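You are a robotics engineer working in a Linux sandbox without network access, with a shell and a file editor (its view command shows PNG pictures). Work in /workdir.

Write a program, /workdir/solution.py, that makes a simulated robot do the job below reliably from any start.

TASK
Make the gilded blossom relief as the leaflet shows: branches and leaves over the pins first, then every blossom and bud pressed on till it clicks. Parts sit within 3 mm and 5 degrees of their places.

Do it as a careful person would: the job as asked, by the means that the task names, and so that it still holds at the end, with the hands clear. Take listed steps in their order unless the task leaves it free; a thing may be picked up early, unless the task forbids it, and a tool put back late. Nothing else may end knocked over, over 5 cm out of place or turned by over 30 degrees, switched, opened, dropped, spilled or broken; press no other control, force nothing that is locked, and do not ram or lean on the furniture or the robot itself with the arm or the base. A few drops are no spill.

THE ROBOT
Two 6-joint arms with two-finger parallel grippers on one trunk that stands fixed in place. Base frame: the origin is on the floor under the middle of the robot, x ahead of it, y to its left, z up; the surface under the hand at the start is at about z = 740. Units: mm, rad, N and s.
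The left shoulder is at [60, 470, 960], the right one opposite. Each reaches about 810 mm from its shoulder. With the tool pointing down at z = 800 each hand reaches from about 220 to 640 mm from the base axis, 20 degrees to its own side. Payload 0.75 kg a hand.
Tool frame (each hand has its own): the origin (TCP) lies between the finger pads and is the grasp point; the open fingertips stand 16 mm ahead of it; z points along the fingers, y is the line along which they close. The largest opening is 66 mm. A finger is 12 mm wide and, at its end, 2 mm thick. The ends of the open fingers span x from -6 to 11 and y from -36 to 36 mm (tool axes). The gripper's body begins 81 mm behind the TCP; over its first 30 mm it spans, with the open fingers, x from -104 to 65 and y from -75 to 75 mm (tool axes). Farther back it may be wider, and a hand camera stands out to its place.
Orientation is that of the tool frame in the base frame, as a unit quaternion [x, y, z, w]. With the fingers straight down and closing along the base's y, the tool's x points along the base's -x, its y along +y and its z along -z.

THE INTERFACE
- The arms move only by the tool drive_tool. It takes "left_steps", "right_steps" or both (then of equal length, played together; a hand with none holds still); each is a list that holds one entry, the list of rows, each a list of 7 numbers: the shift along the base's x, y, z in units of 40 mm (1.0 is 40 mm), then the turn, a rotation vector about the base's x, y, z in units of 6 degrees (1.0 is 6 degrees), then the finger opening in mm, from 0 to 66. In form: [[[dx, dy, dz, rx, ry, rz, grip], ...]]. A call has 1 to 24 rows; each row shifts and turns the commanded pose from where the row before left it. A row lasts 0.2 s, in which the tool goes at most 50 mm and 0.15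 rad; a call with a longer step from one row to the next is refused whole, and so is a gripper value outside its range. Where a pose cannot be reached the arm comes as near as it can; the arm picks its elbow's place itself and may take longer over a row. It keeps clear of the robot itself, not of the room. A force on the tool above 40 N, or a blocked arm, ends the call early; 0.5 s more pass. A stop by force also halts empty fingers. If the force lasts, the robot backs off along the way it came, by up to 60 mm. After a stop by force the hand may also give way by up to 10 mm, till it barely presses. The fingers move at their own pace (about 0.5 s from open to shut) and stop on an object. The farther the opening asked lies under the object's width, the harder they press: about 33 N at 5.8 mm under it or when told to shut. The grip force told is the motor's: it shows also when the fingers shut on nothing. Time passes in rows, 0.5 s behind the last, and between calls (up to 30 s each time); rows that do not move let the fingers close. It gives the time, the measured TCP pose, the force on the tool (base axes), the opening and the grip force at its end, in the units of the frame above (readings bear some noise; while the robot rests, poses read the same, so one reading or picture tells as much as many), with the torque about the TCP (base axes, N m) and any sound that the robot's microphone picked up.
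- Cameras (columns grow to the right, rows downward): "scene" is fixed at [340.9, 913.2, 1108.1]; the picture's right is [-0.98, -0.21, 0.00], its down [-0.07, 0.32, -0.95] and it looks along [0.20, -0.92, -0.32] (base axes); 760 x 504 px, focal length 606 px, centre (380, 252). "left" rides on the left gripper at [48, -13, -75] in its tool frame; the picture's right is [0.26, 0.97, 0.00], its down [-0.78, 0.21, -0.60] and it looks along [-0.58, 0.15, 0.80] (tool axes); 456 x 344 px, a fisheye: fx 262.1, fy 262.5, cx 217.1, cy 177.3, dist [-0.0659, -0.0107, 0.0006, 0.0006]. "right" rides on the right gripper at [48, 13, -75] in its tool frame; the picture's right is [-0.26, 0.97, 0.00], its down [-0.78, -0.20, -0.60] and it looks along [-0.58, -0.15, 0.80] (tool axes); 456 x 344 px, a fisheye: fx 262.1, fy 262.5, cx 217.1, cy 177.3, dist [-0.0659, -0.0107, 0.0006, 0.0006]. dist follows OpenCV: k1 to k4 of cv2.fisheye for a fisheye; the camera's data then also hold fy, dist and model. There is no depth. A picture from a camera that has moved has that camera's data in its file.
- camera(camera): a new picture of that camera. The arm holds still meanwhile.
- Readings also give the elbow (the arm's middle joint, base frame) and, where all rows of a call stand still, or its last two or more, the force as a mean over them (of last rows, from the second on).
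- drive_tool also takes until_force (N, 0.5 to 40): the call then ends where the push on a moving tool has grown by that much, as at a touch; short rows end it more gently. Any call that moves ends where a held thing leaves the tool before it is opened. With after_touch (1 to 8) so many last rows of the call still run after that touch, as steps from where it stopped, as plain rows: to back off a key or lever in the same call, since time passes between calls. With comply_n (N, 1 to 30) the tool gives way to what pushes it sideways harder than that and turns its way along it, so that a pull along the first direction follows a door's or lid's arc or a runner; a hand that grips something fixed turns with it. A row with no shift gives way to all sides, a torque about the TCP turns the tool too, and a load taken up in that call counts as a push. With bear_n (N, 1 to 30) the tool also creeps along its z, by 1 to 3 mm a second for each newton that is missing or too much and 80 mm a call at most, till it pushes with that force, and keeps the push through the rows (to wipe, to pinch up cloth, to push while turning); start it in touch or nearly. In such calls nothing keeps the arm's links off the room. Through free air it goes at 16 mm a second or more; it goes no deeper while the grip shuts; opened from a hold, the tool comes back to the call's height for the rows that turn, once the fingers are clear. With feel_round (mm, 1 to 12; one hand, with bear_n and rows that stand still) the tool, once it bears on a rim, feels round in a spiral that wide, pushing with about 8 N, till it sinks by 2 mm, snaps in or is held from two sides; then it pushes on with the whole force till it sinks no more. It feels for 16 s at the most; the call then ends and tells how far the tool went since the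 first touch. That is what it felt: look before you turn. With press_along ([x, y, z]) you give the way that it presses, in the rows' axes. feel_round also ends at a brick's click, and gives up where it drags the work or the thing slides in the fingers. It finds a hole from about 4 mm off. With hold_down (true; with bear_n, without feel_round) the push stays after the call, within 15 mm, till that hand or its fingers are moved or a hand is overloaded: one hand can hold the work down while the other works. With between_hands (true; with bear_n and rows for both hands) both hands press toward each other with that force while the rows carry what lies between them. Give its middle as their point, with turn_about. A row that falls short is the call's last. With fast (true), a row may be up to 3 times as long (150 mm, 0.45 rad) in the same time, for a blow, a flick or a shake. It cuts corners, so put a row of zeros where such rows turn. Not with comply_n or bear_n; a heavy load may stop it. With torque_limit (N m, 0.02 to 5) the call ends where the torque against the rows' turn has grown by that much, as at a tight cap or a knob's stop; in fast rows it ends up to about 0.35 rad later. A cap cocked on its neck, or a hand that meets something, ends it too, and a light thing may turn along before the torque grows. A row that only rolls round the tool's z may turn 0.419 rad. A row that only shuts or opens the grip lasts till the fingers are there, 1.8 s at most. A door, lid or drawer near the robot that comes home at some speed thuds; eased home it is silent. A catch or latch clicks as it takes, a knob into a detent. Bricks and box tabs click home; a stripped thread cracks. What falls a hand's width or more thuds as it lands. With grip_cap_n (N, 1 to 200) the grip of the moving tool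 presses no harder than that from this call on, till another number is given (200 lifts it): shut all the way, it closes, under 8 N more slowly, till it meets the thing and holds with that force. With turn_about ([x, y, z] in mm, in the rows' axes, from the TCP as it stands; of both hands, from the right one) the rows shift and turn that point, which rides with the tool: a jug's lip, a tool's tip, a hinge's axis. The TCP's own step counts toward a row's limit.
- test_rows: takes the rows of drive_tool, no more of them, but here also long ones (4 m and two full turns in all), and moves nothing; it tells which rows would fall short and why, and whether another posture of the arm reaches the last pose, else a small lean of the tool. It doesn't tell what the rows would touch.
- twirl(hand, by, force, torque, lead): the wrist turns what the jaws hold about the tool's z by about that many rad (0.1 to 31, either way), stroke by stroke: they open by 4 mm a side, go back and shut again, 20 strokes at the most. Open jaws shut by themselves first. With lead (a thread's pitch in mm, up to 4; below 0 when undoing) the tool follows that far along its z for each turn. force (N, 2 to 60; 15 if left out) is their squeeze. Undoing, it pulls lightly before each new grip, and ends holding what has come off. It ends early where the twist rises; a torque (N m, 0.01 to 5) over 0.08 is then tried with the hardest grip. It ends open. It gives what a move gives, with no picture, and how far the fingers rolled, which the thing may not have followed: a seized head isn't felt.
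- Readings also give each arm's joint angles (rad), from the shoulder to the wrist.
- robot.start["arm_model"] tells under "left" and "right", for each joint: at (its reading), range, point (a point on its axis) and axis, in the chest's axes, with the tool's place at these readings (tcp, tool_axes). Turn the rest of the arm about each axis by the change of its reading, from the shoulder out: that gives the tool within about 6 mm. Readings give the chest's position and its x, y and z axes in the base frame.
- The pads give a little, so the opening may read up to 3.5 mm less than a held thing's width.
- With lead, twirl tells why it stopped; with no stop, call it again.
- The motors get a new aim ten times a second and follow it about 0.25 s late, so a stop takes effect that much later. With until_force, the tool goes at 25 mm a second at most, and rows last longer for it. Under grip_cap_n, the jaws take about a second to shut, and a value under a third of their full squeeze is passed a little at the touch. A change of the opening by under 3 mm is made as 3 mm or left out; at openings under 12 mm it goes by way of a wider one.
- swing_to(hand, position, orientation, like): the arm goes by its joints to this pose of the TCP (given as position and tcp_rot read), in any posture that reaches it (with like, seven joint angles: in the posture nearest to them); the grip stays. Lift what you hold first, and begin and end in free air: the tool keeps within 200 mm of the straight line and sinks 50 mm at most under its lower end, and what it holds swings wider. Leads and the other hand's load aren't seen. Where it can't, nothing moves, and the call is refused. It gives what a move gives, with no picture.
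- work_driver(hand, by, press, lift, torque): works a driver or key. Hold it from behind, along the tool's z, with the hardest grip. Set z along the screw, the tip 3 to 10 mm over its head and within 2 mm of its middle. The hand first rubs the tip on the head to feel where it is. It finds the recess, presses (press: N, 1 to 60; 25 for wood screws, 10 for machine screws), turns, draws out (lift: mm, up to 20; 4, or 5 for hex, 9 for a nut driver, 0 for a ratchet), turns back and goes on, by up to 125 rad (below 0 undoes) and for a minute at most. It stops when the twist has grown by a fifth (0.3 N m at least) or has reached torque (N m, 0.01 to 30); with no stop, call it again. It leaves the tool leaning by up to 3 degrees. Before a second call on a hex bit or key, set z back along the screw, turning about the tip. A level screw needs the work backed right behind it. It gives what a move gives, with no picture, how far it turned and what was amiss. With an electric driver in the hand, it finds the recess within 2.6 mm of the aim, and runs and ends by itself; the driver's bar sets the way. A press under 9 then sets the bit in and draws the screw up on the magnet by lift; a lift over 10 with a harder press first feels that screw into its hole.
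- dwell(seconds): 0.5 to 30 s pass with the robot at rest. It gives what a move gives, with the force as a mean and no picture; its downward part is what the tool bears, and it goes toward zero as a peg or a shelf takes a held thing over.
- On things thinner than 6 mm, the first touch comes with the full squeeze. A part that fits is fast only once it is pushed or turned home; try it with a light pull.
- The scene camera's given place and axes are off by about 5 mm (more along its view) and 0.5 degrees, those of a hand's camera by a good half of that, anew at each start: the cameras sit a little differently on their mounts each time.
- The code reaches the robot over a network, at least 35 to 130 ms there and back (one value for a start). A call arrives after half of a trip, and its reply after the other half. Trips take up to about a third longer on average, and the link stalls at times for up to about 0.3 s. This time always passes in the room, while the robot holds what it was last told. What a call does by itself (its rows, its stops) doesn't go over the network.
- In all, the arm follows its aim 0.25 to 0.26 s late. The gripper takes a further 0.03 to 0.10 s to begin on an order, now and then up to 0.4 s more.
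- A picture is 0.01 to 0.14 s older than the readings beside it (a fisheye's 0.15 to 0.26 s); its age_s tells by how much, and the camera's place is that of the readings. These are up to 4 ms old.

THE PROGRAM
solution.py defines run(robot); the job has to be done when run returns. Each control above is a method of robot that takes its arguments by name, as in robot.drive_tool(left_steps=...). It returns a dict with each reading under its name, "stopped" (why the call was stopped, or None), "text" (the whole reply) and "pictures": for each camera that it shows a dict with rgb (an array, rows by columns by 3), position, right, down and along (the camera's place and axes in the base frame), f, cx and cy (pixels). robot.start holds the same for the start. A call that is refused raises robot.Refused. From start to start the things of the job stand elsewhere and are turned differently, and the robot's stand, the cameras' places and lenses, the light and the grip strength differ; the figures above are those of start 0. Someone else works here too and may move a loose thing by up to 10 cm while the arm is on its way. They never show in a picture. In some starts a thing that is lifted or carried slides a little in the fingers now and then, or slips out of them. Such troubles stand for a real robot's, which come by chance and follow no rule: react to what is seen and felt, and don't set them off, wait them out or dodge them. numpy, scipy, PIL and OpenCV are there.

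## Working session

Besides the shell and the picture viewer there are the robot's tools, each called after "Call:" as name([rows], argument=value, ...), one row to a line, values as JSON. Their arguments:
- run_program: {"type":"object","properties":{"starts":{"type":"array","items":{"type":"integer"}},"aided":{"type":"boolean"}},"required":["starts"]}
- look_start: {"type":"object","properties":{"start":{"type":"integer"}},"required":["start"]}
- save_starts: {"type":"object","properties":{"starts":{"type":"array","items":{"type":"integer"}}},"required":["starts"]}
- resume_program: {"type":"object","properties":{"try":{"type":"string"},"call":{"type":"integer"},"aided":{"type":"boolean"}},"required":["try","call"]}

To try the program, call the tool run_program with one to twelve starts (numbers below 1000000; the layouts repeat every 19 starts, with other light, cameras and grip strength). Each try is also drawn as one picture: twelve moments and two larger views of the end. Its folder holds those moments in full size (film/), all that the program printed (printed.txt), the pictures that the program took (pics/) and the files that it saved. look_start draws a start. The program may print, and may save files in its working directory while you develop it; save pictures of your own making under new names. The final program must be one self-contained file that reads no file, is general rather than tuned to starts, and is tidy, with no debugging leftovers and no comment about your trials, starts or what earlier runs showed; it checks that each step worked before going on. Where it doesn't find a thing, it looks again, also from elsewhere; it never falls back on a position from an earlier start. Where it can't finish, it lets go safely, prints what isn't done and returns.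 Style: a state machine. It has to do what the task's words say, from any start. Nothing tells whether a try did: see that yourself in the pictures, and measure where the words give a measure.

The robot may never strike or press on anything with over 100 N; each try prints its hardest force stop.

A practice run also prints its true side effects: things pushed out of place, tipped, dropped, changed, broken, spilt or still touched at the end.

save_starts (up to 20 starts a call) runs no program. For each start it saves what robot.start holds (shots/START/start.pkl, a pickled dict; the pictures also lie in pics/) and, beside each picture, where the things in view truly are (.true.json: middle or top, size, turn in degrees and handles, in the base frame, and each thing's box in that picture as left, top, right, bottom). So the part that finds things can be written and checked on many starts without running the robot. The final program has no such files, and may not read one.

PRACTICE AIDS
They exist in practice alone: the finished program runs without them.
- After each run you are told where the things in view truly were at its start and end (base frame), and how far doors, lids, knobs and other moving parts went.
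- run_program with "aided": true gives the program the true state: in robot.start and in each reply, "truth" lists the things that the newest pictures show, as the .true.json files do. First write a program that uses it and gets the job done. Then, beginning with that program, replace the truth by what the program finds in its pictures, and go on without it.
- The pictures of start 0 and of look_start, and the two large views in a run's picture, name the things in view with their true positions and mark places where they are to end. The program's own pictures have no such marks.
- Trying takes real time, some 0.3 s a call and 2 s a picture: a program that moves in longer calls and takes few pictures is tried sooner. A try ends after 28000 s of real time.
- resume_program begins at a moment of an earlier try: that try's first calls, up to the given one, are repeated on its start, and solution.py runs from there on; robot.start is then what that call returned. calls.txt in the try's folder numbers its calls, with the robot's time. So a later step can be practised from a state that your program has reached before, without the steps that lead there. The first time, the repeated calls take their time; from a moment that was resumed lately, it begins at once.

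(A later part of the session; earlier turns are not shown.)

```bash
cd /workdir/dev; cat src/g_job*
```

```text
# ---------------------------------------------------------------- the job

WORK_POSE = 360, -32, -np.pi / 2
CLEAR = 68.
MOST_SETBACKS = 12
ROSETTE_FLATS = 33.3
SWEEPS = [(-.8, 0), (-1.8, 0), (-1.2, .9), (-1.2, -.9), (-2.6, 0)]
STEPS = [BRANCHES, [LEAF], [WHITE, PINK, BUD]]
FIRST_VIEWS = [(370, 300), (560, 300), (480, 480), (340, 110)]
MORE_VIEWS = [(660, 200), (640, 420), (330, 480), (480, 200), (600, 40), (260, 250), (450, 600), (440, 370)]


class Dropped(Exception):
    """The part has left the fingers."""


class Job:
    """A state machine: each method from `calibrate` on is a state and returns the next one."""

    def __init__(self, robot):
        self.arms = [Arm(robot, side) for side in ('left', 'right')]
        self.scene = Scene(self.arms)
        self.planner = Planner(self.scene, self.arms)
        self.arm = self.errand = self.stroke = self.home = self.lost = self.trouble = None
        self.hold = None
        self.panel = None   # the panel's pose as the working hand saw it last
        self.seat = None    # the held part's goal in the panel's axes
        self.step, self.setbacks, self.misses = 0, 0, 0

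    def run(self):
        state = self.calibrate
        while state:
            try:
                state = state()
            except Dropped:
                state = self.recover

    # -------- moving and looking

    def use(self, arm):
        for other in self.arms:
            if other is not arm:
                self.park(other)
        self.arm = arm

    def park(self, arm):
        if not arm.parked:
            self.arm, point = arm, (300, 560 * arm.sign, 960)
            self.travel(frame(pointing(arm.bearing(point), 0), point))
            arm.parked = True

    def check_hold(self):
        if self.hold and self.arm.opening < 3:
            raise Dropped

    def extremes(self):
        """The points of the hand and of what it holds that may come lowest, in the tool's axes."""
        held = [] if self.hold is None else [apply(self.hold.pose, self.hold.kind.skin)]
        return np.vstack([TIP, HAND_BODY] + held)

    def rise(self, height):
        """Goes straight up till the hand and what it holds are that high over the table."""
        tool = self.arm.tool()
        missing = self.scene.table + height - apply(tool, self.extremes())[:, 2].min()
        if missing > 5:
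            self.arm.move([shift(0, 0, missing) @ tool])
            self.check_hold()

    def travel(self, goal):
        self.rise(CLEAR)
        self.arm.move(self.arm.route(goal, self.extremes()))
        self.check_hold()

    def settle(self, goal, tolerance, point=TIP, askew=.03):
        """Brings a point of the tool onto its goal, in free air; tells whether it came near."""
        for _ in range(4):
            miss, turn = self.arm.miss(goal, point), norm(logm(goal[:3, :3].T @ self.arm.tool()[:3, :3]))
            if norm(miss) > 12 or turn > askew:
                self.arm.move([goal], 12)
            elif norm(miss * (1, 1, .5)) > tolerance:
                self.arm.nudge(miss, point)
            self.check_hold()
            if self.arm.halted:
                return False
        return norm(self.arm.miss(goal, point)) < tolerance + 3

    def look(self):
        return self.scene.view(self.arm, self.arm.photograph())

    def look_at(self, target, distance, swing=0., roll=0., least_tilt=0.):
        """Looks with the tool pointing at a target, leaning no more than the reach needs."""
        arm, target = self.arm, np.array([*target[:2], self.scene.table + 10])
        for tilt in np.arange(least_tilt, .9, .03):
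            turn = pointing(arm.bearing(target) + swing, tilt) @ rz(roll)
            tool = frame(turn, target - distance * turn[:, 2])
            if arm.stretch(tool) < REACH - 10:
                break
        if self.hold is None:
            arm.grip = OPEN
        self.travel(tool)
        return self.look()

    def nearer_arm(self, point):
        return min(self.arms, key=lambda arm: norm((point[:2] - arm.shoulder[:2])) - 80 * (arm is self.arm))

    def find_panel(self, view=None):
        """Finds the panel in a view, or else from higher up and from other sides."""
        targets = [self.scene.panel[:2, 3]] * 2 + [(450, 0), (560, 0), (380, 120), (380, -120)]
        for number, target in enumerate([None] * (view is not None) + targets):
            if target is not None:
                view = self.look_at(target, 260, roll=.5 * (number % 3 - 1))
            if self.scene.find_panel(view, self.in_hand()):
                self.panel = view.panel
                return target is None
        self.trouble = 'the panel is not to be found'
        return False

    def in_hand(self):
        return [] if self.hold is None else [(self.errand.kind.solids, self.arm.fingers @ self.hold.pose)]

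    def missing(self):
        """The kinds of which fewer parts are known than there are open places."""
        return [kind for kind in KINDS if sum(part.kind.upright is kind for part in self.scene.parts)
                < sum(place.kind is kind and place.filled is None for place in self.scene.places)]

    def survey(self, target, distance, roll=0.):
        view = self.look_at(target, distance, roll=roll)
        self.scene.find_panel(view, anywhere=False)
        return view

    def follow_up(self, view, kind, target):
        """Goes near to what looks most like a kind in a view, any way up; tells whether that is one."""
        scene, tried = self.scene, []
        for pose in [view.camera @ match.pose for match in scene.find_fallen(view, kind, target, 200) if match.score > .4]:
            if len(tried) < 2 and all(apart(pose, other) > 25 for other in tried):
                tried.append(pose)
                self.use(self.nearer_arm(pose[:3, 3]))
                near = self.survey(pose[:2, 3], max(60 + kind.radius, 90 * scene.on_panel(pose[:3, 3], 60)))
                for match in scene.find_fallen(near, kind, pose[:2, 3], 25)[:1]:
                    if match.score > .65:
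                        scene.add_fallen(near, kind, match)
                        return True
        return False

    def setback(self, state):
        self.setbacks += 1
        return state

    def lose(self, kind, pose):
        self.lost = kind.upright, pose[:2, 3]
        return self.setback(self.hunt)

    def grip_flats(self, tool):
        """A rosette gripped over its corners twists in the fingers, so the hand turns till it closes on two flats."""
        arm, part, grip = self.arm, self.errand.part, self.errand.grip
        columns = self.planner.columns(part)
        ways = [[part.pose @ frame(rz(turn * sense)) @ inv(part.pose) @ tool for turn in (15 * DEG, 30 * DEG)]
                for sense in (1, -1)]
        for turned in min(ways, key=lambda way: self.planner.cost(arm, way[-1], grip, columns)):
            if arm.opening < ROSETTE_FLATS + .8 or self.planner.cost(arm, turned, grip, columns) > TIGHT:
                break
            arm.set_grip(grip.opening)
            self.settle(shift(0, 0, 7) @ turned, 2)
            self.settle(turned, 1)
            arm.set_grip(0)

    # -------- getting the part onto its pins

    def outward(self):
        """Level axes at the hand: away from the shoulder, and across."""
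        return rz(self.arm.bearing(self.arm.tool()[:3, 3]))

    def held_at(self, height, out=0., across=0.):
        """The tool's pose with the part's underside over its seat, that high over the table."""
        return shift(self.outward() @ [out, across, height - self.seat[2, 3]]) @ self.panel @ self.seat @ inv(self.hold.pose)

    def held_now(self):
        """The held part's pose in the panel's axes."""
        return inv(self.panel) @ self.arm.tool() @ self.hold.pose

    def height(self):
        return self.held_now()[2, 3]

    def off_seat(self):
        """How far the held part is from over its seat: outward and across."""
        return (self.outward().T @ self.panel[:3, :3] @ (self.held_now() - self.seat)[:3, 3])[:2]

    def step_to(self, *where):
        point = self.hold.pose[:3, 3]
        self.arm.nudge(self.arm.miss(self.held_at(*where), point), point, free=False)
        self.check_hold()

    def descend(self, height, out=0., across=0.):
        """Lets the part down in short steps till it is at the height or rests on something; tells which."""
        forces = []
        while self.height() > height + .7 and len(forces) < 9:
            before = self.height()
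            self.step_to(max(before - 2.5, height - .5), out, across)
            forces.append(self.arm.force[2])
            if before - self.height() < 1.3 and forces[-1] > min(*forces, 3) + 2.5:
                break
        return self.height() < height + 1

    def pass_ledge(self, ledge, out, across):
        """Lets the part down inward of its seat; if it comes to rest on the ledge, sweeps it outward till it drops."""
        for _ in range(7 * (not self.descend(ledge - 3.7, out, across))):
            out = max(self.off_seat()[0] + 1, out + .4)
            self.step_to(self.height() - (.6 if self.arm.force[2] > 7 else 1.5), out, across)
            if self.height() < ledge - 2.7 or self.off_seat()[0] > 2.3:
                break
        return self.height() < ledge - 2.7

    def press_till_click(self, forces, point):
        """Presses harder and harder, unless the hand slides off."""
        start = apply(self.arm.tool(), point)
        for force in forces:
            if self.arm.clicked or norm((apply(self.arm.tool(), point) - start) * (1, 1, .4)) > 3.5:
                break
            self.arm.press(force, point)
        self.arm.press(0)

    def lift_off(self):
        self.arm.press(0)
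        self.rise(PIN_TOP + 12)

    def let_go(self, back_off=0):
        self.arm.press(0)
        self.hold = None
        self.arm.set_grip(self.errand.grip.width + 12)
        if back_off:
            self.arm.move([self.arm.tool() @ shift(0, 0, -back_off)], 12)
        self.rise(CLEAR)

    # -------- the states

    def calibrate(self):
        for arm in self.arms:
            self.use(arm)
            self.find_panel()
            if self.trouble:
                return self.finish
            for distance, swing, roll, tilt in ((140, -.4, 0, .2), (130, .5, -.3, 0), (130, 0, .6, .5)):
                self.find_panel(self.look_at(self.scene.panel[:2, 3], distance, swing * arm.sign, roll * arm.sign, tilt))
        self.scene.settle_waists()
        for arm, (x, y) in product(self.arms[::-1], FIRST_VIEWS):
            self.use(arm)
            self.scene.find_parts(self.survey((x, y * arm.sign), 200), (x, y * arm.sign))
        return self.search if self.missing() else self.plan_pull

    def search(self):
        """Looks for missing parts all over the table; after setbacks also for such as have tumbled."""
        roll = .6 * ((self.setbacks + 1) % 3 - 1)
        sides = self.arms[::-1] if self.missing()[0] in CLICKING else self.arms
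        for arm, (x, y) in product(sides, MORE_VIEWS + FIRST_VIEWS):
            if not self.missing():
                break
            self.use(arm)
            target = x, y * arm.sign
            view = self.survey(target, 170, roll)
            self.scene.find_parts(view, target, self.missing())
            for kind in self.missing() * (self.setbacks > 1):
                self.follow_up(view, kind, target)
        self.setbacks += 2 * bool(self.missing())
        return self.plan_pull

    def hunt(self):
        """Looks for a part that fell or was moved, round about where it was last."""
        kind, last = self.lost
        for number, off in enumerate([(0, 0), (0, 0), *CIRCLE[4::8] * 130]):
            target = np.clip(last + off, (250, -600), (660, 600))
            self.use(self.nearer_arm(target))
            if self.follow_up(self.survey(target, 170, .7 * ((number + 1) % 3 - 1)), kind, target):
                return self.plan_pull
        return self.search if self.missing() else self.plan_pull

    def plan_pull(self):
        """The far pins are out of reach, so the panel is drawn nearer, once nothing lies in its way."""
        if self.trouble or self.setbacks > MOST_SETBACKS:
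            return self.choose
        self.errand = self.planner.righting(self.setbacks)
        if self.errand:
            return self.pick
        goal, begun = flat(*WORK_POSE[:2], self.scene.table, WORK_POSE[2]), self.seat is not None
        if distance_left(self.scene.panel, goal) < (40 if begun and self.setbacks < 3 else 20):
            return self.choose
        self.stroke = self.planner.pull(goal)
        if self.stroke is None:
            return self.choose
        way = self.stroke.poses + way_between(self.stroke.poses[-1], goal)
        in_the_way, self.errand = self.planner.clearing(way, self.setbacks)
        if self.errand:
            return self.pick
        return self.setback(self.choose) if in_the_way else self.slide

    def slide(self):
        stroke, scene = self.stroke, self.scene
        arm, before = stroke.arm, stroke.poses[0]
        after = self.plan_pull if stroke.pinched else self.plan_push
        self.use(arm)
        arm.grip = OPEN
        view = None if stroke.pinched else self.look_at(before[:2, 3], 160)
        self.travel(shift(0, 0, CLEAR) @ before @ stroke.tool)
        if not self.find_panel(view or self.look()) or distance_left(self.panel, before) > 12:
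            return self.setback(after)
        if self.home is None:
            self.home = scene.panel
        tool, arm.grip = self.panel @ stroke.tool, PIN_OPENING * stroke.pinched
        if not (self.settle(shift(0, 0, 22) @ tool, 2) and self.settle(tool, 1.5)):
            return self.setback(after)
        arm.set_grip(0)
        move = stroke.move * (1 + (not stroke.pinched) * PUSH_GAP / norm(stroke.move))
        for share in [*np.linspace(0, 1, int(norm(move) / 15) + 2)[1:], 1]:
            miss = arm.miss(shift(move * share) @ tool)
            if arm.halted or norm(miss) > 50 or (stroke.pinched and not 3 < arm.opening < 10):
                break
            arm.nudge(miss * min(1, 25 / norm(miss)), free=False)
        arm.press(0)
        gone = -arm.miss(tool) - (move - stroke.move)
        if stroke.pinched:
            arm.set_grip(PIN_OPENING)
        else:
            arm.nudge(-4 * move / norm(move))
        scene.loosen_panel(8, .08, slid(before, stroke.handle, gone)[-1])
        self.rise(CLEAR + 20)
        self.find_panel(self.look_at(scene.panel[:2, 3], 160))
        scene.carry_along(before)
        return after if distance_left(scene.panel, stroke.poses[-1]) < norm(move) / 2 else self.setback(after)

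    def choose(self):
        """Picks the next errand of the leaflet's current step."""
        if self.setbacks > MOST_SETBACKS:
            self.trouble = self.trouble or 'too many tries in a row went wrong'
        if self.trouble:
            return self.put_back
        waiting = [[place for place in self.scene.places if place.kind is kind and place.filled is None]
                   for kind in STEPS[self.step]]
        if not any(waiting):
            return self.inspect
        for places in filter(None, waiting):
            self.errand = self.planner.fitting(places, self.setbacks)
            if self.errand:
                return self.pick
        self.use(self.nearer_arm(self.scene.panel[:3, 3]))
        self.find_panel()
        for part in [part for part in self.scene.parts if part.kind in STEPS[self.step]]:
            self.use(self.nearer_arm(part.pose[:3, 3]))
            self.scene.find_parts(self.survey(part.pose[:2, 3], 140), part.pose[:2, 3])
        return self.setback(self.search if self.missing() else self.plan_pull)

    def pick(self):
        errand, scene = self.errand, self.scene
        arm, part, grip = errand.arm, errand.part, errand.grip
        self.use(arm)
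        for height, opening in ((CLEAR, OPEN), (26, grip.opening + 2), (0, grip.opening)):
            tool = self.planner.best_turn(arm, part.kind, grip.tool, grip, part.pose, self.planner.columns(part))[1]
            if tool is None:
                return self.setback(self.plan_pull)
            arm.grip, back = opening, shift(0, 0, -.7 * height / np.cos(grip.tilt))
            if height == CLEAR:
                self.travel(shift(0, 0, .3 * height) @ tool @ back)
            elif not (self.settle(shift(0, 0, 9) @ tool @ back, 2.5) and (height or self.settle(tool, 1))):
                return self.setback(self.plan_pull)
            if height and not scene.refit(self.look(), part):
                scene.parts.remove(part)
                return self.lose(part.kind, part.pose)
        arm.set_grip(0)
        scene.parts.remove(part)
        if part.kind is LEAF:
            self.grip_flats(tool)
        if not -7 < arm.opening - grip.width < 5 or arm.opening < 3:
            arm.set_grip(grip.opening)
            return self.lose(part.kind, part.pose)
        self.hold, self.misses = errand.take(), 0
        return self.carry if errand.place else self.set_down

    def carry(self):
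        """Brings the part over its place, turned so that the hand has most room."""
        arm, place = self.arm, self.errand.place
        self.panel = self.scene.panel
        tool = self.planner.best_turn(arm, place.kind, inv(self.hold.pose), self.errand.grip, self.panel @ place.pose,
                                      self.planner.columns(place))[1]
        if tool is None or self.trouble or self.setbacks > MOST_SETBACKS:
            return self.setback(self.set_down)
        self.seat = inv(self.panel) @ tool @ self.hold.pose
        self.travel(self.held_at(CLEAR))
        return self.align

    def align(self):
        """Sees the part and the panel in one picture, and comes down to just over the pins."""
        while True:
            planned, view = self.held_at(CLEAR), self.look()
            if not self.scene.fit_held(view, self.hold):
                return self.setback(self.set_down)
            if not self.find_panel(view):
                return self.setback(self.carry)
            change = untwist(inv(planned) @ self.held_at(CLEAR))
            if norm(change[:3]) > .12 or norm(change[3:]) > 10:
                return self.setback(self.carry)
            if self.height() < PIN_TOP + 14 and norm(change[:3]) < .04:
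                unsure = self.hold.kind is BUD or (self.hold.kind in CLICKING and self.misses)
                return self.gauge if unsure and not self.hold.gauged else self.insert
            if not self.settle(self.held_at(PIN_TOP + 9), 1.5, self.hold.pose[:3, 3], .012):
                return self.setback(self.carry)

    def gauge(self):
        """Rests the socket's rim on the pin, which tells how deep the part really sits in the fingers."""
        self.settle(self.held_at(PIN_TOP + 4, 0, 4.7), 1, self.hold.pose[:3, 3])
        if not self.descend(PIN_TOP - 5, 0, 4.7):
            self.hold.gauge(inv(self.arm.fingers)[:3, 3], np.clip(self.height() - PIN_TOP, -4, 4))
        self.lift_off()
        return self.insert

    def insert(self):
        """Threads the part onto its pins."""
        kind, point = self.hold.kind, self.hold.pose[:3, 3]
        out, across = np.subtract(SWEEPS[self.misses % len(SWEEPS)], (.6 * (kind in CLICKING), 0))
        self.arm.clicked = False
        self.settle(self.held_at(PIN_TOP + 6, out, across), 1.5, point, .012)
        self.settle(self.held_at(PIN_TOP + 3, out, across), .6, point)
        self.scene.loosen_panel(1, .005)
        if not self.pass_ledge(PIN_TOP, out, across):
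            return self.withdraw
        if kind in CLICKING:
            self.descend(SHOULDER + 2.5)
        elif self.pass_ledge(SHOULDER, out - .3, across):
            self.descend(FACE)
        else:
            return self.withdraw
        return self.fasten

    def fasten(self):
        """Sees that the part sits square on its pins, presses it on if it clicks, and lets go."""
        arm, kind, place = self.arm, self.hold.kind, self.errand.place
        if not arm.clicked:
            view = self.look()
            if not (self.scene.fit_held(view, self.hold) and self.find_panel(view)):
                return self.withdraw
            error = inv(self.seat) @ self.held_now()
            if (norm(error[:2, 3]) > 3 or error[2, 3] > (5 if kind in CLICKING else 3) or lean_of(error) > 6 * DEG
                    or (abs(yaw_of(error)) > 3 * DEG and kind is not BUD)):
                return self.withdraw
        if kind in CLICKING:
            self.press_till_click((7, 12, 17, 22, 27), self.hold.pose[:3, 3])
            if not arm.clicked and norm(self.off_seat()) > 3:
                return self.withdraw
        place.filled, place.clicked = self.seat, arm.clicked
        self.let_go()
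        return self.check

    def withdraw(self):
        self.lift_off()
        self.misses += 1
        return self.setback(self.align if self.misses < 6 else self.set_down)

    def check(self):
        """Sees whether the part that was let go sits in its place."""
        place = self.errand.place
        self.arm.set_grip(OPEN)
        view = self.look()
        self.find_panel(view)
        if not self.scene.check_place(view, place):
            view = self.look_at(apply(self.scene.panel, place.pose[:3, 3]), 110, roll=.4)
            self.find_panel(view)
            if not (self.scene.check_place(view, place) or place.clicked):
                return self.reopen
        if place.kind in CLICKING and not place.clicked:
            return self.press_home
        self.setbacks = 0
        return self.choose

    def press_home(self):
        """Presses a blossom that hasn't clicked in the fingers with the shut fingertips."""
        arm, place = self.arm, self.errand.place
        top = apply(self.panel @ place.filled, [0, 0, place.kind.discs[0, 3]])
        tools = [Grip(top, arm.bearing(top), tilt, top[2] - 5 * np.sin(tilt), 0).tool for tilt in TILTS[:4]]
        tool = next((tool for tool in tools if arm.reaches(tool)), tools[-1])
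        arm.grip, arm.clicked = 0, False
        self.travel(shift(0, 0, 30) @ tool)
        self.find_panel(self.look())
        tool = shift(apply(self.panel @ place.filled, [0, 0, place.kind.discs[0, 3]]) - top) @ tool
        if self.settle(shift(0, 0, 8) @ tool, 1.5) and self.settle(shift(0, 0, 2.5) @ tool, .7):
            arm.nudge(arm.miss(shift(0, 0, -1) @ tool), free=False)
            self.press_till_click((8, 16, 22, 28, 33, 37), TIP)
        place.clicked = arm.clicked
        self.rise(CLEAR + 10)
        self.setbacks += not place.clicked
        return self.check if self.setbacks <= MOST_SETBACKS else self.choose

    def reopen(self):
        """A part that doesn't sit right counts as loose again."""
        place = self.errand.place
        place.filled, place.clicked = None, False
        self.step = min(self.step, next(n for n, kinds in enumerate(STEPS) if place.kind in kinds))
        return self.lose(place.kind, self.scene.panel @ place.pose)

    def set_down(self):
        """Puts the held part on the table and sees how it lies."""
        errand, arm, scene = self.errand, self.arm, self.scene
        self.travel(shift(0, 0, CLEAR) @ self.planner.landing(errand, self.hold)[0])
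        scene.fit_held(self.look(), self.hold)
        tool, *swivel = self.planner.landing(errand, self.hold)
        self.travel(shift(0, 0, CLEAR) @ tool)
        self.settle(shift(0, 0, 8) @ tool, 2.5)
        for height in (3, -1.5):
            arm.nudge(arm.miss(shift(0, 0, height) @ tool), free=False)
        if swivel:
            arm.move(swivel, 8, free=False)
        self.check_hold()
        self.let_go(back_off=25)
        part = Part(errand.kind, errand.spot)
        arm.set_grip(OPEN)
        if errand.part.kind in KINDS and scene.refit(self.look(), part):
            scene.parts.append(part)
            return self.plan_pull
        return self.lose(part.kind, part.pose)

    def recover(self):
        self.hold = None
        self.scene.loosen_panel(1, .005)
        return self.lose(self.errand.kind, self.arm.tool())

    def inspect(self):
        """Before the next step, sees that all that has been fitted still sits right."""
        scene = self.scene
        unseen = [place for place in scene.places if place.filled is not None and not scene.fast(place)]
        for u in (-70, 70):
            view = self.look_at(apply(scene.panel, [u, 0, 0]), 150)
            if self.find_panel(view):
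                unseen = [place for place in unseen if not scene.check_place(view, place)]
        for place in unseen:
            view = self.look_at(apply(scene.panel, place.pose[:3, 3]), 110, roll=-.4)
            if not (self.find_panel(view) and scene.check_place(view, place)):
                self.errand = Errand(self.arm, Part(place.kind, scene.panel @ place.filled), grips_for(place.kind)[0], place)
                return self.check
        self.step += 1
        return self.choose if self.step < len(STEPS) else self.put_back

    def put_back(self):
        self.setbacks = 0
        return self.plan_push

    def plan_push(self):
        """Pushes the panel back to where it lay."""
        if self.home is None or self.setbacks > 3 or distance_left(self.scene.panel, self.home) < 20:
            return self.finish
        self.stroke = self.planner.push(self.home)
        if self.stroke is None or self.planner.clearing(self.stroke.poses, 0)[0]:
            return self.finish
        return self.slide

    def finish(self):
        for arm in self.arms:
            self.park(arm)
        undone = [str(place) for place in self.scene.places
                  if place.filled is None or (place.kind in CLICKING and not place.clicked)]
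        print('Not done, as %s: %s.' % (self.trouble, ', '.join(undone)) if undone else 'The relief is made.')


def run(robot):
    Job(robot).run()
```

```bash
cd /workdir/dev; cat src/a_geometry.py src/b_shapes.py src/c_vision.py
```

```text
from functools import cache, cached_property
from itertools import chain, combinations, islice, product

import cv2
import numpy as np
from scipy.linalg import block_diag
from scipy.optimize import linear_sum_assignment
from scipy.spatial.transform import Rotation

UP = np.array([0., 0., 1.])
DEG = np.pi / 180


# ---------------------------------------------------------------- geometry

def first(items):
    return items[0]


def rx(a):
    return np.array([[1, 0, 0], [0, np.cos(a), -np.sin(a)], [0, np.sin(a), np.cos(a)]])


def ry(a):
    return np.array([[np.cos(a), 0, np.sin(a)], [0, 1, 0], [-np.sin(a), 0, np.cos(a)]])


def rz(a):
    return np.array([[np.cos(a), -np.sin(a), 0], [np.sin(a), np.cos(a), 0], [0, 0, 1]])


def expm(vector):
    return cv2.Rodrigues(np.asarray(vector, float))[0]


def logm(matrix):
    return Rotation.from_matrix(matrix).as_rotvec()


def frame(rotation=np.eye(3), position=(0, 0, 0)):
    pose = np.eye(4)
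    pose[:3, :3], pose[:3, 3] = rotation, position
    return pose


def shift(*position):
    return frame(position=np.ravel(position))


def flat(x, y, z, yaw):
    return frame(rz(yaw), (x, y, z))


def inv(pose):
    return frame(pose[:3, :3].T, -pose[:3, :3].T @ pose[:3, 3])


def apply(pose, points):
    return np.asarray(points) @ pose[:3, :3].T + pose[:3, 3]


def twist(six):
    """The pose for a rotation vector followed by a shift."""
    return frame(expm(six[:3]), six[3:])


def untwist(pose):
    return np.r_[logm(pose[:3, :3]), pose[:3, 3]]


def yaw_of(pose):
    return np.arctan2(pose[1, 0] - pose[0, 1], pose[0, 0] + pose[1, 1])


def lean_of(pose):
    return np.arccos(np.clip(pose[2, 2], -1, 1))


def wrap(angle, period=2 * np.pi):
    return (angle + period / 2) % period - period / 2


def norm(vector):
    return np.linalg.norm(vector, axis=-1)


def apart(a, b):
    """The level distance between two poses."""
    return norm(a[:2, 3] - b[:2, 3])


def spread(*sigmas):
    return np.diag(np.square(np.hstack(sigmas)))


def pointing(heading, tilt):
    """A tool that points down, leans out towards the heading and closes across it."""
    return rz(heading) @ ry(np.pi - tilt)


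# ---------------------------------------------------------------- what the things look like

COLOURS = {'table': (160, 150, 135), 'gold': (195, 140, 45), 'pin': (38, 27, 17), 'wood': (80, 52, 36),
           'pink': (215, 112, 118), 'ruby': (135, 42, 48), 'white': (240, 220, 190), 'amber': (205, 145, 42),
           'green': (120, 160, 75), 'red': (160, 38, 30), 'finger': (35, 30, 25)}
MATERIAL = {name: number for number, name in enumerate(COLOURS)}
CIRCLE = np.stack([np.cos(np.arange(32) * np.pi / 16), np.sin(np.arange(32) * np.pi / 16)], 1)


class Hull:
    """A convex solid given by its corners. Among others it is drawn as if it lay `lift` mm higher."""

    def __init__(self, colour, corners, lift=0):
        self.colour, self.corners = colour, np.asarray(corners, float)
        self.middle = self.corners.mean(0)
        self.radius = norm(self.corners - self.middle).max()
        self.key = self.middle + lift * UP

    def placed(self, pose):
        solid = Hull(self.colour, apply(pose, self.corners))
        solid.key = apply(pose, self.key)
        return solid

    def rim(self, eye):
        rays = self.corners - eye
        rays /= norm(rays)[:, None]
        axis = rays.mean(0) / norm(rays.mean(0))
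        if (rays @ axis).min() < .05:
            axis = -UP
        side = np.cross(axis, [.6, .8, .013])
        seen = np.stack([rays @ side, rays @ np.cross(axis, side)], 1) / np.maximum(rays @ axis, 1e-3)[:, None]
        return self.corners[cv2.convexHull(seen.astype(np.float32) * 1000, returnPoints=False)[:, 0]]


class Ellipsoid:
    def __init__(self, colour, middle, axes, lift=0):
        self.colour, self.middle, self.axes = colour, np.asarray(middle, float), np.asarray(axes, float)
        self.radius = norm(self.axes.T).max()
        self.key = self.middle + lift * UP

    def placed(self, pose):
        solid = Ellipsoid(self.colour, apply(pose, self.middle), pose[:3, :3] @ self.axes)
        solid.key = apply(pose, self.key)
        return solid

    def rim(self, eye):
        c = np.linalg.solve(self.axes, eye - self.middle)
        a = np.cross(c, [.6, .8, .013])
        b = np.cross(c, a)
        circle = CIRCLE @ np.array([a / norm(a), b / norm(b)]) * np.sqrt(max(1 - 1 / (c @ c), 1e-6))
        return (c / (c @ c) + circle) @ self.axes.T + self.middle


def moved(solids, pose):
    return [solid.placed(pose) for solid in solids]


def lathe(colour, x, y, profile, lift=0):
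    """A round solid from pairs of radius and height."""
    return Hull(colour, [(x + r * c, y + r * s, z) for r, z in profile for c, s in CIRCLE], lift)


def hole(x, y, radius, height, lift):
    return lathe('pin', x, y, [(radius, height), (radius, height + .02)], lift)


def ring(colour, x, y, radius):
    return [lathe(colour, x, y, [(radius, 0), (radius, 9)]), hole(x, y, 4.2, 9, 18), hole(x, y, 4.2, 0, -18)]


def petals(colour, count, out, height, rise, sizes):
    turns = [rz(2 * np.pi * k / count) for k in range(count)]
    return [Ellipsoid(colour, turn @ [out, 0, height], turn @ ry(-rise) @ np.diag(sizes)) for turn in turns]


FINGER_TIP = np.array([(x, y, 16.9) for x in (-1.1, 8.9) for y in (-.1, 1.85)])
FINGER_WAIST = np.array([(x, y, -35) for x in (-19.8, 19.2) for y in (5.05, 24.5)])
FINGER_ROOT = np.array([(x, y, z) for x in (-21, 21)
                        for y, z in ((4.6, -30), (23, -30), (33, -35), (37, -44), (37, -64), (7, -64))])


def finger_solids(opening):
    """Both fingers' wedges, then their roots, in the tool's axes."""
    return [Hull('finger', (corners + [0, opening / 2, 0]) * [1, side, 1])
            for corners in (np.vstack([FINGER_TIP, FINGER_WAIST]), FINGER_ROOT) for side in (1, -1)]


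class Kind:
    """A sort of thing. Its origin is on its underside; `discs` (x, y, radius, top) cover it."""

    def __init__(self, name, colour, solids, folds, level, discs, holes=((0, 0),)):
        self.name, self.colour, self.solids, self.level, self.upright = name, colour, solids, level, self
        self.period, self.attitude = 2 * np.pi / folds, np.eye(4)
        self.turns = [frame(rz(yaw)) for yaw in np.linspace(0, 2 * np.pi, min(folds, 24), False)]
        self.discs, self.holes = np.array(discs, float), np.array(holes, float)
        self.skin = np.vstack([solid.rim(solid.middle + eye) for solid in solids for eye in np.eye(3) * 1e4])
        self.radius = norm(self.skin[:, :2]).max()
        self.cell = 5. if self.radius > 150 else 2. if self.radius > 40 else 1.25
        self.yaws = np.linspace(0, self.period, int(np.ceil(self.period * self.radius / self.cell / 2.5)), False)

    @cached_property
    def plans(self):
        return self.stencils(1e4 * UP)

    def stencils(self, eye):
        """For each yaw, weights on a level grid as seen from the eye: positive on the kind's colour, negative round it."""
        half, stencils = int(1.1 * self.radius / self.cell) + 7, []
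        for yaw in self.yaws:
            inside = np.zeros((2 * half + 1,) * 2, np.uint8)
            for solid in self.solids:
                if solid.colour == self.colour:
                    rays = solid.rim(eye @ rz(yaw)) @ rz(yaw).T - eye
                    rim = (eye + rays * (self.level - eye[2]) / rays[:, 2:])[:, :2] / self.cell + half
                    cv2.fillPoly(inside, [np.round((rim - (rim - rim.mean(0)) * .04) * 16).astype(np.int32)], 1, shift=4)
            halo = cv2.dilate(inside, cv2.getStructuringElement(cv2.MORPH_ELLIPSE, (9, 9))) - inside
            stencils.append((inside / inside.sum() - halo / halo.sum()).astype(np.float32))
        return stencils


class Tumbled(Kind):
    """A kind as it lies after a fall; `attitude` is the upright kind's pose in its axes."""

    def __init__(self, upright, rotation):
        heights = upright.skin @ rotation[2]
        attitude = frame(rotation, (*-rotation[:2, 2] * upright.level, -heights.min()))
        middles = apply(attitude, upright.discs[:, [0, 1, 3]] * (1, 1, .5))
        radii = np.hypot(upright.discs[:, 2], upright.discs[:, 3] / 2)
        discs = np.c_[middles[:, :2], radii, np.minimum(middles[:, 2] + radii, np.ptp(heights))]
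        super().__init__('tumbled ' + upright.name, upright.colour, moved(upright.solids, attitude), 1,
                         np.ptp(heights) / 2, discs)
        self.upright, self.attitude = upright, attitude


def blossom(name, colour, heart, out, length, width):
    solids = petals(colour, 5, out, 10.9, .22, (length, width, 1.5))
    solids += [Ellipsoid(heart, (0, 0, 11.7), np.diag([4.53, 4.53, 3.2]), 14),
               lathe('pin', 0, 0, [(7.3, 0), (7.3, 8)], -14)]
    return Kind(name, colour, solids, 5, 11, [(0, 0, out + length, 14.5)])


def branch(name, holes, *limbs):
    """Limbs are chains of (u, v, width, height) in the panel's axes; the origin lies between the holes."""
    middle = np.mean(holes, 0)
    holes = holes - middle
    section = [(-1, 0), (1, 0)] + [(np.cos(a), .5 + .5 * np.sin(a)) for a in np.linspace(0, np.pi, 11)]
    solids, discs, spans = [], [(x, y, 9, 9) for x, y in holes], []
    for limb in limbs:
        knots = np.array(limb, float) - [*middle, 0, 0]
        for a, b in zip(knots, knots[1:]):
            length = norm((b - a)[:2])
            step = (b - a) / length
            a, b = [end + sign * 6 * step * (norm(holes - end[:2]).min() < 1) for end, sign in ((a, 1), (b, -1))]
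            across = np.array([-step[1], step[0]])
            solids.append(Hull('wood', [(*(k[:2] + across * s * k[2] / 2), z * k[3])
                                        for k in (a, b) for s, z in section]))
            discs += [(x, y, w / 2 + .5, h) for x, y, w, h in np.linspace(a, b, int(length / 5) + 1)]
            spans.append((a, b))
    for x, y in holes:
        solids += ring('wood', x, y, 8.9)
    kind = Kind(name, 'wood', solids, 1, 5, discs, holes)
    kind.spans, kind.middle = spans, middle
    return kind


WHITE = blossom('white blossom', 'white', 'amber', 10.36, 7.58, 6.87)
PINK = blossom('pink blossom', 'pink', 'ruby', 9.25, 6.05, 5.78)
BUD = Kind('bud', 'red', [lathe('red', 0, 0, [(7.48, 0), (7.48, 11)]), hole(0, 0, 2.8, 0, -20),
                          Ellipsoid('red', (0, 0, 10), np.diag([7.95, 7.95, 8.6]))], 360, 10, [(0, 0, 8, 19)])
LEAF = Kind('leaf rosette', 'green', petals('green', 6, 12.41, 5, .138, (6.92, 4.72, 2.94)) + ring('green', 0, 0, 8),
            6, 5, [(0, 0, 19.3, 9)])
BRANCHES = [
    branch('thick branch', [(-105, -70), (-45, -35)],
           [(-141.8, -99.9, 15.4, 9.3), (-105, -70, 14.6, 9.1), (-73.1, -57.9, 14.1, 9.4), (-45, -35, 13.3, 9.4),
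            (-18.2, -19.9, 13, 9)]),
    branch('long branch', [(20, 8), (75, 50)],
           [(-6.3, -12.2, 12.9, 8.9), (20, 8, 12.1, 8.8), (44.6, 34.2, 11, 9.2), (75, 50, 10.5, 8.6),
            (105.8, 64.2, 9.2, 9), (133.2, 92.4, 8.1, 8.8)],
           [(44.6, 33.6, 7.8, 6.2), (42.1, 56, 5.9, 6.2), (34.3, 75.5, 4.2, 6.2)],
           [(108, 63.7, 7.5, 6.2), (135.9, 56.2, 4.5, 6.2)]),
    branch('forked branch', [(-88, -5), (-75, 55)],
           [(-77.9, -44.1, 12.6, 8.9), (-88, -5, 11.8, 8.6), (-87.8, 26.1, 10.3, 9.2), (-75, 55, 9.4, 8.9),
            (-62, 96.2, 8.1, 9)],
           [(-86.9, 26.1, 7.3, 6.2), (-60, 30.2, 6, 6.2), (-40, 45.8, 4.3, 6.2)],
           [(-88.7, 26, 7.4, 6.2), (-102.1, 26.1, 5.9, 6.2), (-116.1, 32.1, 4, 6.2)]),
    branch('bent branch', [(25, -55), (90, -50)],
           [(-14.3, -35.8, 12.9, 8.7), (25, -55, 12, 8.6), (58.2, -46.9, 10.8, 9.1), (90, -50, 9.5, 8.6),
            (136.1, -29.8, 8.7, 8.7)],
           [(58.8, -45.4, 7.5, 6.2), (72.1, -20.9, 4.3, 6.2)])]
CLICKING = [BUD, PINK, WHITE]
KINDS = BRANCHES + [LEAF] + CLICKING


@cache
def attitudes(kind):
    """A kind turned over in steps, a branch about its length."""
    if kind in BRANCHES:
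        length = np.r_[kind.spans[0][0][:2] / norm(kind.spans[0][0][:2]), 0]
        turns = [expm(length * angle) for angle in np.arange(1, 8) * np.pi / 4]
    else:
        spins = [0] if kind is BUD else [0, kind.period / 2]
        turns = [ry(lean * DEG) @ rz(spin) for lean in (30, 60, 90, 120, 150) for spin in spins] + [ry(np.pi)]
    return [kind] + [Tumbled(kind, turn) for turn in turns]


# The leaflet's design, in the panel's axes: u along its long side, v up the picture.
LEAF_PINS = [(-20, 60), (85, 0), (-40, -87)]
PINK_PINS = [(-125, 36), (-88, -5), (20, 8), (30, 85), (90, -50)]
WHITE_PINS = [(-105, -70), (-75, 55), (-45, -35), (25, -55), (75, 50)]
PINS = np.array(LEAF_PINS + PINK_PINS + WHITE_PINS, float)
HALF_PANEL = np.array([149.3, 109.1])
FACE, SHOULDER, PIN_TOP = 20., 29., 36.2
PIN_TIP = [(2.44, 28.5)] + [(2.44 * np.cos(a), 32.7 + 3.3 * np.sin(a)) for a in np.linspace(0, 1.45, 5)]
PANEL = Kind('panel', 'gold',
             [Hull('gold', [(*(HALF_PANEL * (u, v)), z) for u in (-1, 1) for v in (-1, 1) for z in (0, FACE)], -1e6)]
             + [lathe('pin', u, v, [(3.65, FACE), (3.65, 28.5)], -4) for u, v in PINS]
             + [lathe('pin', u, v, PIN_TIP) for u, v in PINS],
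             2, FACE, [(0, 0, norm(HALF_PANEL), 0)] + [(u, v, 3.7, PIN_TOP) for u, v in PINS])


# ---------------------------------------------------------------- pictures

def shades(rgb):
    """Brightness and two colour differences, all logarithmic."""
    log = np.log(np.asarray(rgb, np.float32) + 12)
    return np.stack([.2 * log.sum(-1), log[..., 0] - log[..., 1], .7 * (log[..., 1] - log[..., 2])], -1)


SHADES = shades(list(COLOURS.values()))


def sample(image, pixels):
    return cv2.remap(image, pixels.astype(np.float32), None, cv2.INTER_LINEAR, borderMode=cv2.BORDER_REPLICATE)


class Match:
    """A model laid on a picture: its pose in the camera's axes, how sure that is, and how well the edges agree."""

    def __init__(self, pose, covariance, agreeing=0, visible=0):
        self.pose, self.covariance, self.agreeing, self.visible = pose, covariance, agreeing, visible
        self.score = agreeing / (visible + 4)
        self.merit = agreeing * self.score


class Picture:
    """A picture of a hand's fisheye camera. Bodies are pairs of solids and a pose in the camera's axes."""

    def __init__(self, data):
        self.rgb = np.asarray(data['rgb'])
        self.size = np.array(self.rgb.shape[1::-1])
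        u, _, vt = np.linalg.svd(np.array([data['right'], data['down'], data['along']], float).T)
        self.told = frame(u @ vt, data['position'])
        self.focal = np.array([data['f'], data['fy']])
        self.centre = np.array([data['cx'], data['cy']])
        self.lens = np.r_[data['dist'][::-1], 1]
        self.shades = shades(self.rgb)
        self.light = (self.rgb.astype(np.float32) / 255) ** 2.2 * 255
        self.hidden = np.zeros(self.size[::-1] * 2, bool)

    def project(self, points):
        off = np.maximum(np.hypot(points[..., 0], points[..., 1]), 1e-9)
        angle = np.minimum(np.arctan2(off, points[..., 2]), 1.6)
        return points[..., :2] * (angle * np.polyval(self.lens, angle ** 2) / off)[..., None] * self.focal + self.centre

    def shows(self, pixels):
        inside = ((pixels > 4) & (pixels < self.size - 5)).all(-1) & (norm(pixels - self.size / 2) < 236)
        return inside & ~self.lookup(self.hidden, pixels)

    def lookup(self, fine, pixels):
        """Reads an image of twice the picture's resolution."""
        at = np.clip(np.round(pixels * 2 + .5).astype(int), 0, self.size * 2 - 1)
        return fine[at[..., 1], at[..., 0]]

    def outlines(self, bodies, own=False):
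        """For each solid in front of the camera: its distance, `own`, its material, its rim and the rim's pixels."""
        found = []
        for solids, pose in bodies:
            eye = inv(pose)[:3, 3]
            for solid in solids:
                middle = apply(pose, solid.middle)
                if middle[2] + solid.radius < .5 * norm(middle):
                    continue
                rim = solid.rim(eye)
                rim = np.vstack([rim, rim[:1]])
                rays = (rim - eye) / norm(rim - eye)[:, None]
                way = np.r_[0, np.cumsum(norm(np.diff(rays, axis=0)) + 1e-9)] * self.focal[0]
                steps = np.linspace(0, way[-1], max(12, int(way[-1] / (5 if solid.radius > 100 else 1.6))), False)
                rim = np.stack([np.interp(steps, way, column) for column in rim.T], 1)
                found.append((norm(solid.key - eye), own, MATERIAL[solid.colour], rim,
                              self.project(apply(pose, rim))))
        return found

    def paint(self, outlines):
        """An image of the outlines' numbers, from 1 on."""
        numbers = np.zeros(self.hidden.shape, np.uint16)
        for number, outline in enumerate(outlines):
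            cv2.fillPoly(numbers, [np.round((outline[4] * 2 + .5) * 16).astype(np.int32)], number + 1, shift=4)
        return numbers

    def hide(self, body, margin):
        disc = cv2.getStructuringElement(cv2.MORPH_ELLIPSE, (4 * margin + 1,) * 2)
        self.hidden |= cv2.dilate(self.paint(self.outlines([body])), disc) > 0

    def edges(self, body, others):
        """A body's visible edge points among other outlines, their pixels and normals, and both sides' materials."""
        found = sorted(self.outlines([body], True) + others, key=lambda outline: -outline[0])
        numbers = self.paint(found)
        materials = np.array([MATERIAL['table']] + [outline[2] for outline in found])
        parts = [(np.zeros((0, 3)), np.zeros((0, 2)), np.zeros((0, 2)), np.zeros(0, int))]
        for number, (_, own, _, rim, pixels) in enumerate(found):
            if own:
                normals = (np.roll(pixels, -1, 0) - np.roll(pixels, 1, 0))[:, ::-1] * (1, -1)
                normals *= np.sign((normals * (pixels - pixels.mean(0))).sum()) / (norm(normals)[:, None] + 1e-9)
                parts.append((rim, pixels, normals, np.full(len(rim), number + 1)))
        points, pixels, normals, own = map(np.concatenate, zip(*parts))
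        deep, within, beyond, far = (self.lookup(numbers, pixels + off * normals) for off in (-2.2, -1, 1.2, 2.6))
        inner, outer = materials[own], materials[beyond]
        keep = ((materials[deep] == inner) & (materials[within] == inner) & (beyond < own) & (outer != inner)
                & (materials[far] == outer) & self.shows(pixels)
                & ((inner != MATERIAL['finger']) | (points[:, 2] > -22)))
        return points[keep], pixels[keep], normals[keep], inner[keep], outer[keep]

    def seek(self, pixels, normals, inner, outer, reach, shaded=False):
        """How far along its normal each edge really lies, and whether it was found.

        In the fingers' shade the materials don't tell an edge's contrast, so it is measured."""
        steps = np.arange(-reach - 3, reach + 3.01, .5)
        lines = pixels[:, None] + steps[None, :, None] * normals[:, None]
        seen = sample(self.shades, lines)
        contrast = seen[:, :4].mean(1) - seen[:, -4:].mean(1) if shaded else SHADES[inner] - SHADES[outer]
        contrast /= np.maximum((contrast ** 2).sum(1), .05)[:, None]
        level = np.einsum('ijk,ik->ij', seen, contrast)
        count, rows = len(steps) - 12, np.arange(len(pixels))
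        fall = sum(level[:, 6 - k:6 - k + count] - level[:, 6 + k:6 + k + count] for k in (1, 2, 3, 4)) / 3.2
        best = (np.minimum(fall, .8 + .2 * fall) * np.exp(-.5 * (steps[6:-6] / (1.1 * reach)) ** 2)).argmax(1)
        light = sample(self.light, lines)[rows[:, None], best[:, None] + np.arange(13)]
        outside = light[:, 10:12].mean(1)
        change = light[:, 1:3].mean(1) - outside
        # Leaving out the background's own colour keeps its shadows from shifting the edge.
        alike = outside * ((change * outside).sum(1) / ((outside ** 2).sum(1) + 1e-6))[:, None]
        axis = change if shaded else change - .9 * alike
        share = np.einsum('ijk,ik->ij', light, axis / ((change * axis).sum(1) + 1e-4)[:, None])
        slope = np.maximum(-np.diff(share), 0)[:, 1:-1] ** 2
        off = steps[6 + best] + slope @ (np.arange(10) - 4.5) * .5 / (slope.sum(1) + 1e-6)
        return off, (fall[rows, best] > .3) & (best > 0) & (best < count - 1)

    def match(self, solids, guess, covariance, others=(), widest=6, shaded=False):
        """Moves a model from the guessed pose, within the given doubt, till its edges lie on the picture's.

        A seventh unknown is how far blur has moved all the edges outward."""
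        prior, x, others = np.linalg.inv(block_diag(covariance, .15 ** 2)), np.zeros(7), self.outlines(others)
        for reach in [reach for reach in (24, 16, 10, 6, 4, 2, 2) if reach <= widest]:
            points, pixels, normals, inner, outer = self.edges((solids, guess @ twist(x[:6])), others)
            if len(points) < 8:
                return Match(guess, covariance)
            off, found = self.seek(pixels, normals, inner, outer, reach, shaded)
            aims = (pixels * normals).sum(1) + off

            def miss(seven):
                return (self.project(apply(guess @ twist(seven[:6]), points)) * normals).sum(1) + seven[6] - aims

            for _ in range(3):
                misses = miss(x)
                slopes = np.stack([miss(x + step) - misses for step in np.eye(7) * 1e-4], 1) / 1e-4
                weights = found / (1 + (misses / (.4 * reach)) ** 2) ** 2 / (.3 * reach) ** 2
                information = slopes.T @ (slopes * weights[:, None]) + prior
                x = x - np.linalg.solve(information, slopes.T @ (weights * misses) + prior @ x)
        agreeing = (found & (abs(miss(x)) < 1)).sum()
        return Match(guess @ twist(x[:6]), np.linalg.inv(information)[:6, :6], agreeing, len(points))

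    def candidates(self, kind, camera, floor, middle, half, count, aslant=False):
        """Scores and rough poses for a kind on a level floor, from its colour in a square of the floor.

        Aslant, the kind's height is allowed for, and one spot may give several yaws."""
        ticks = np.arange(-half - kind.radius, half + kind.radius, kind.cell)
        grid = np.stack([*np.meshgrid(ticks + middle[0], ticks + middle[1]),
                         np.full((len(ticks),) * 2, floor + kind.level)], -1)
        pixels = self.project(apply(inv(camera), grid))
        seen = self.shows(pixels)
        if seen.sum() < 50:
            return []
        view = sample(self.shades, pixels)
        bright = np.where(seen, view[..., 0], np.median(view[seen][:, 0]))
        ground = cv2.medianBlur((bright * 70).astype(np.uint8), int(32 / kind.cell) * 2 + 1) / np.float32(70)
        share = colour_share(kind.colour, bright - ground, view[..., 1], view[..., 2] / .7)
        stencils = kind.stencils(camera[:3, 3] - (*middle[:2], floor)) if aslant else kind.plans
        share = np.pad(np.where(seen, share, .4).astype(np.float32), len(stencils[0]) // 2, 'edge')
        scores = np.array([cv2.matchTemplate(share, stencil, cv2.TM_CCORR) for stencil in stencils])
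        found = []
        while len(found) < count and scores.max() > .2:
            turn, row, column = np.unravel_index(scores.argmax(), scores.shape)
            found.append((scores.max(), flat(*grid[row, column, :2], floor, kind.yaws[turn])))
            for alike in np.flatnonzero(abs(wrap(kind.yaws - kind.yaws[turn])) < (.7 if aslant else 4)):
                scores[alike][norm(grid - grid[row, column]) < 25] = 0
        return found


def colour_share(colour, bright, red, yellow):
    """0 to 1: how well a pixel suits a colour, from its brightness over the ground and its two tints."""
    def over(value, limit, width=.1):
        return np.clip((value - limit) / width + .5, 0, 1)

    if colour == 'gold':
        return over(yellow, .6, .2) * over(red, .05) * over(bright, -.5)
    if colour == 'green':
        return over(-red, .07)
    if colour == 'red':
        return over(red, .8, .2)
    if colour == 'pink':
        return over(red, .3) * over(-yellow, -.15) * over(-red, -1., .2)
    if colour == 'white':
        return over(bright, .08, .08) * over(-red, -.27) * over(red, -.08) * over(-yellow, -.55, .2)
    return over(-bright, .22, .16) * over(red, .14) * over(-red, -.7) * over(-yellow, -.65, .2) * over(yellow, .02)
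```

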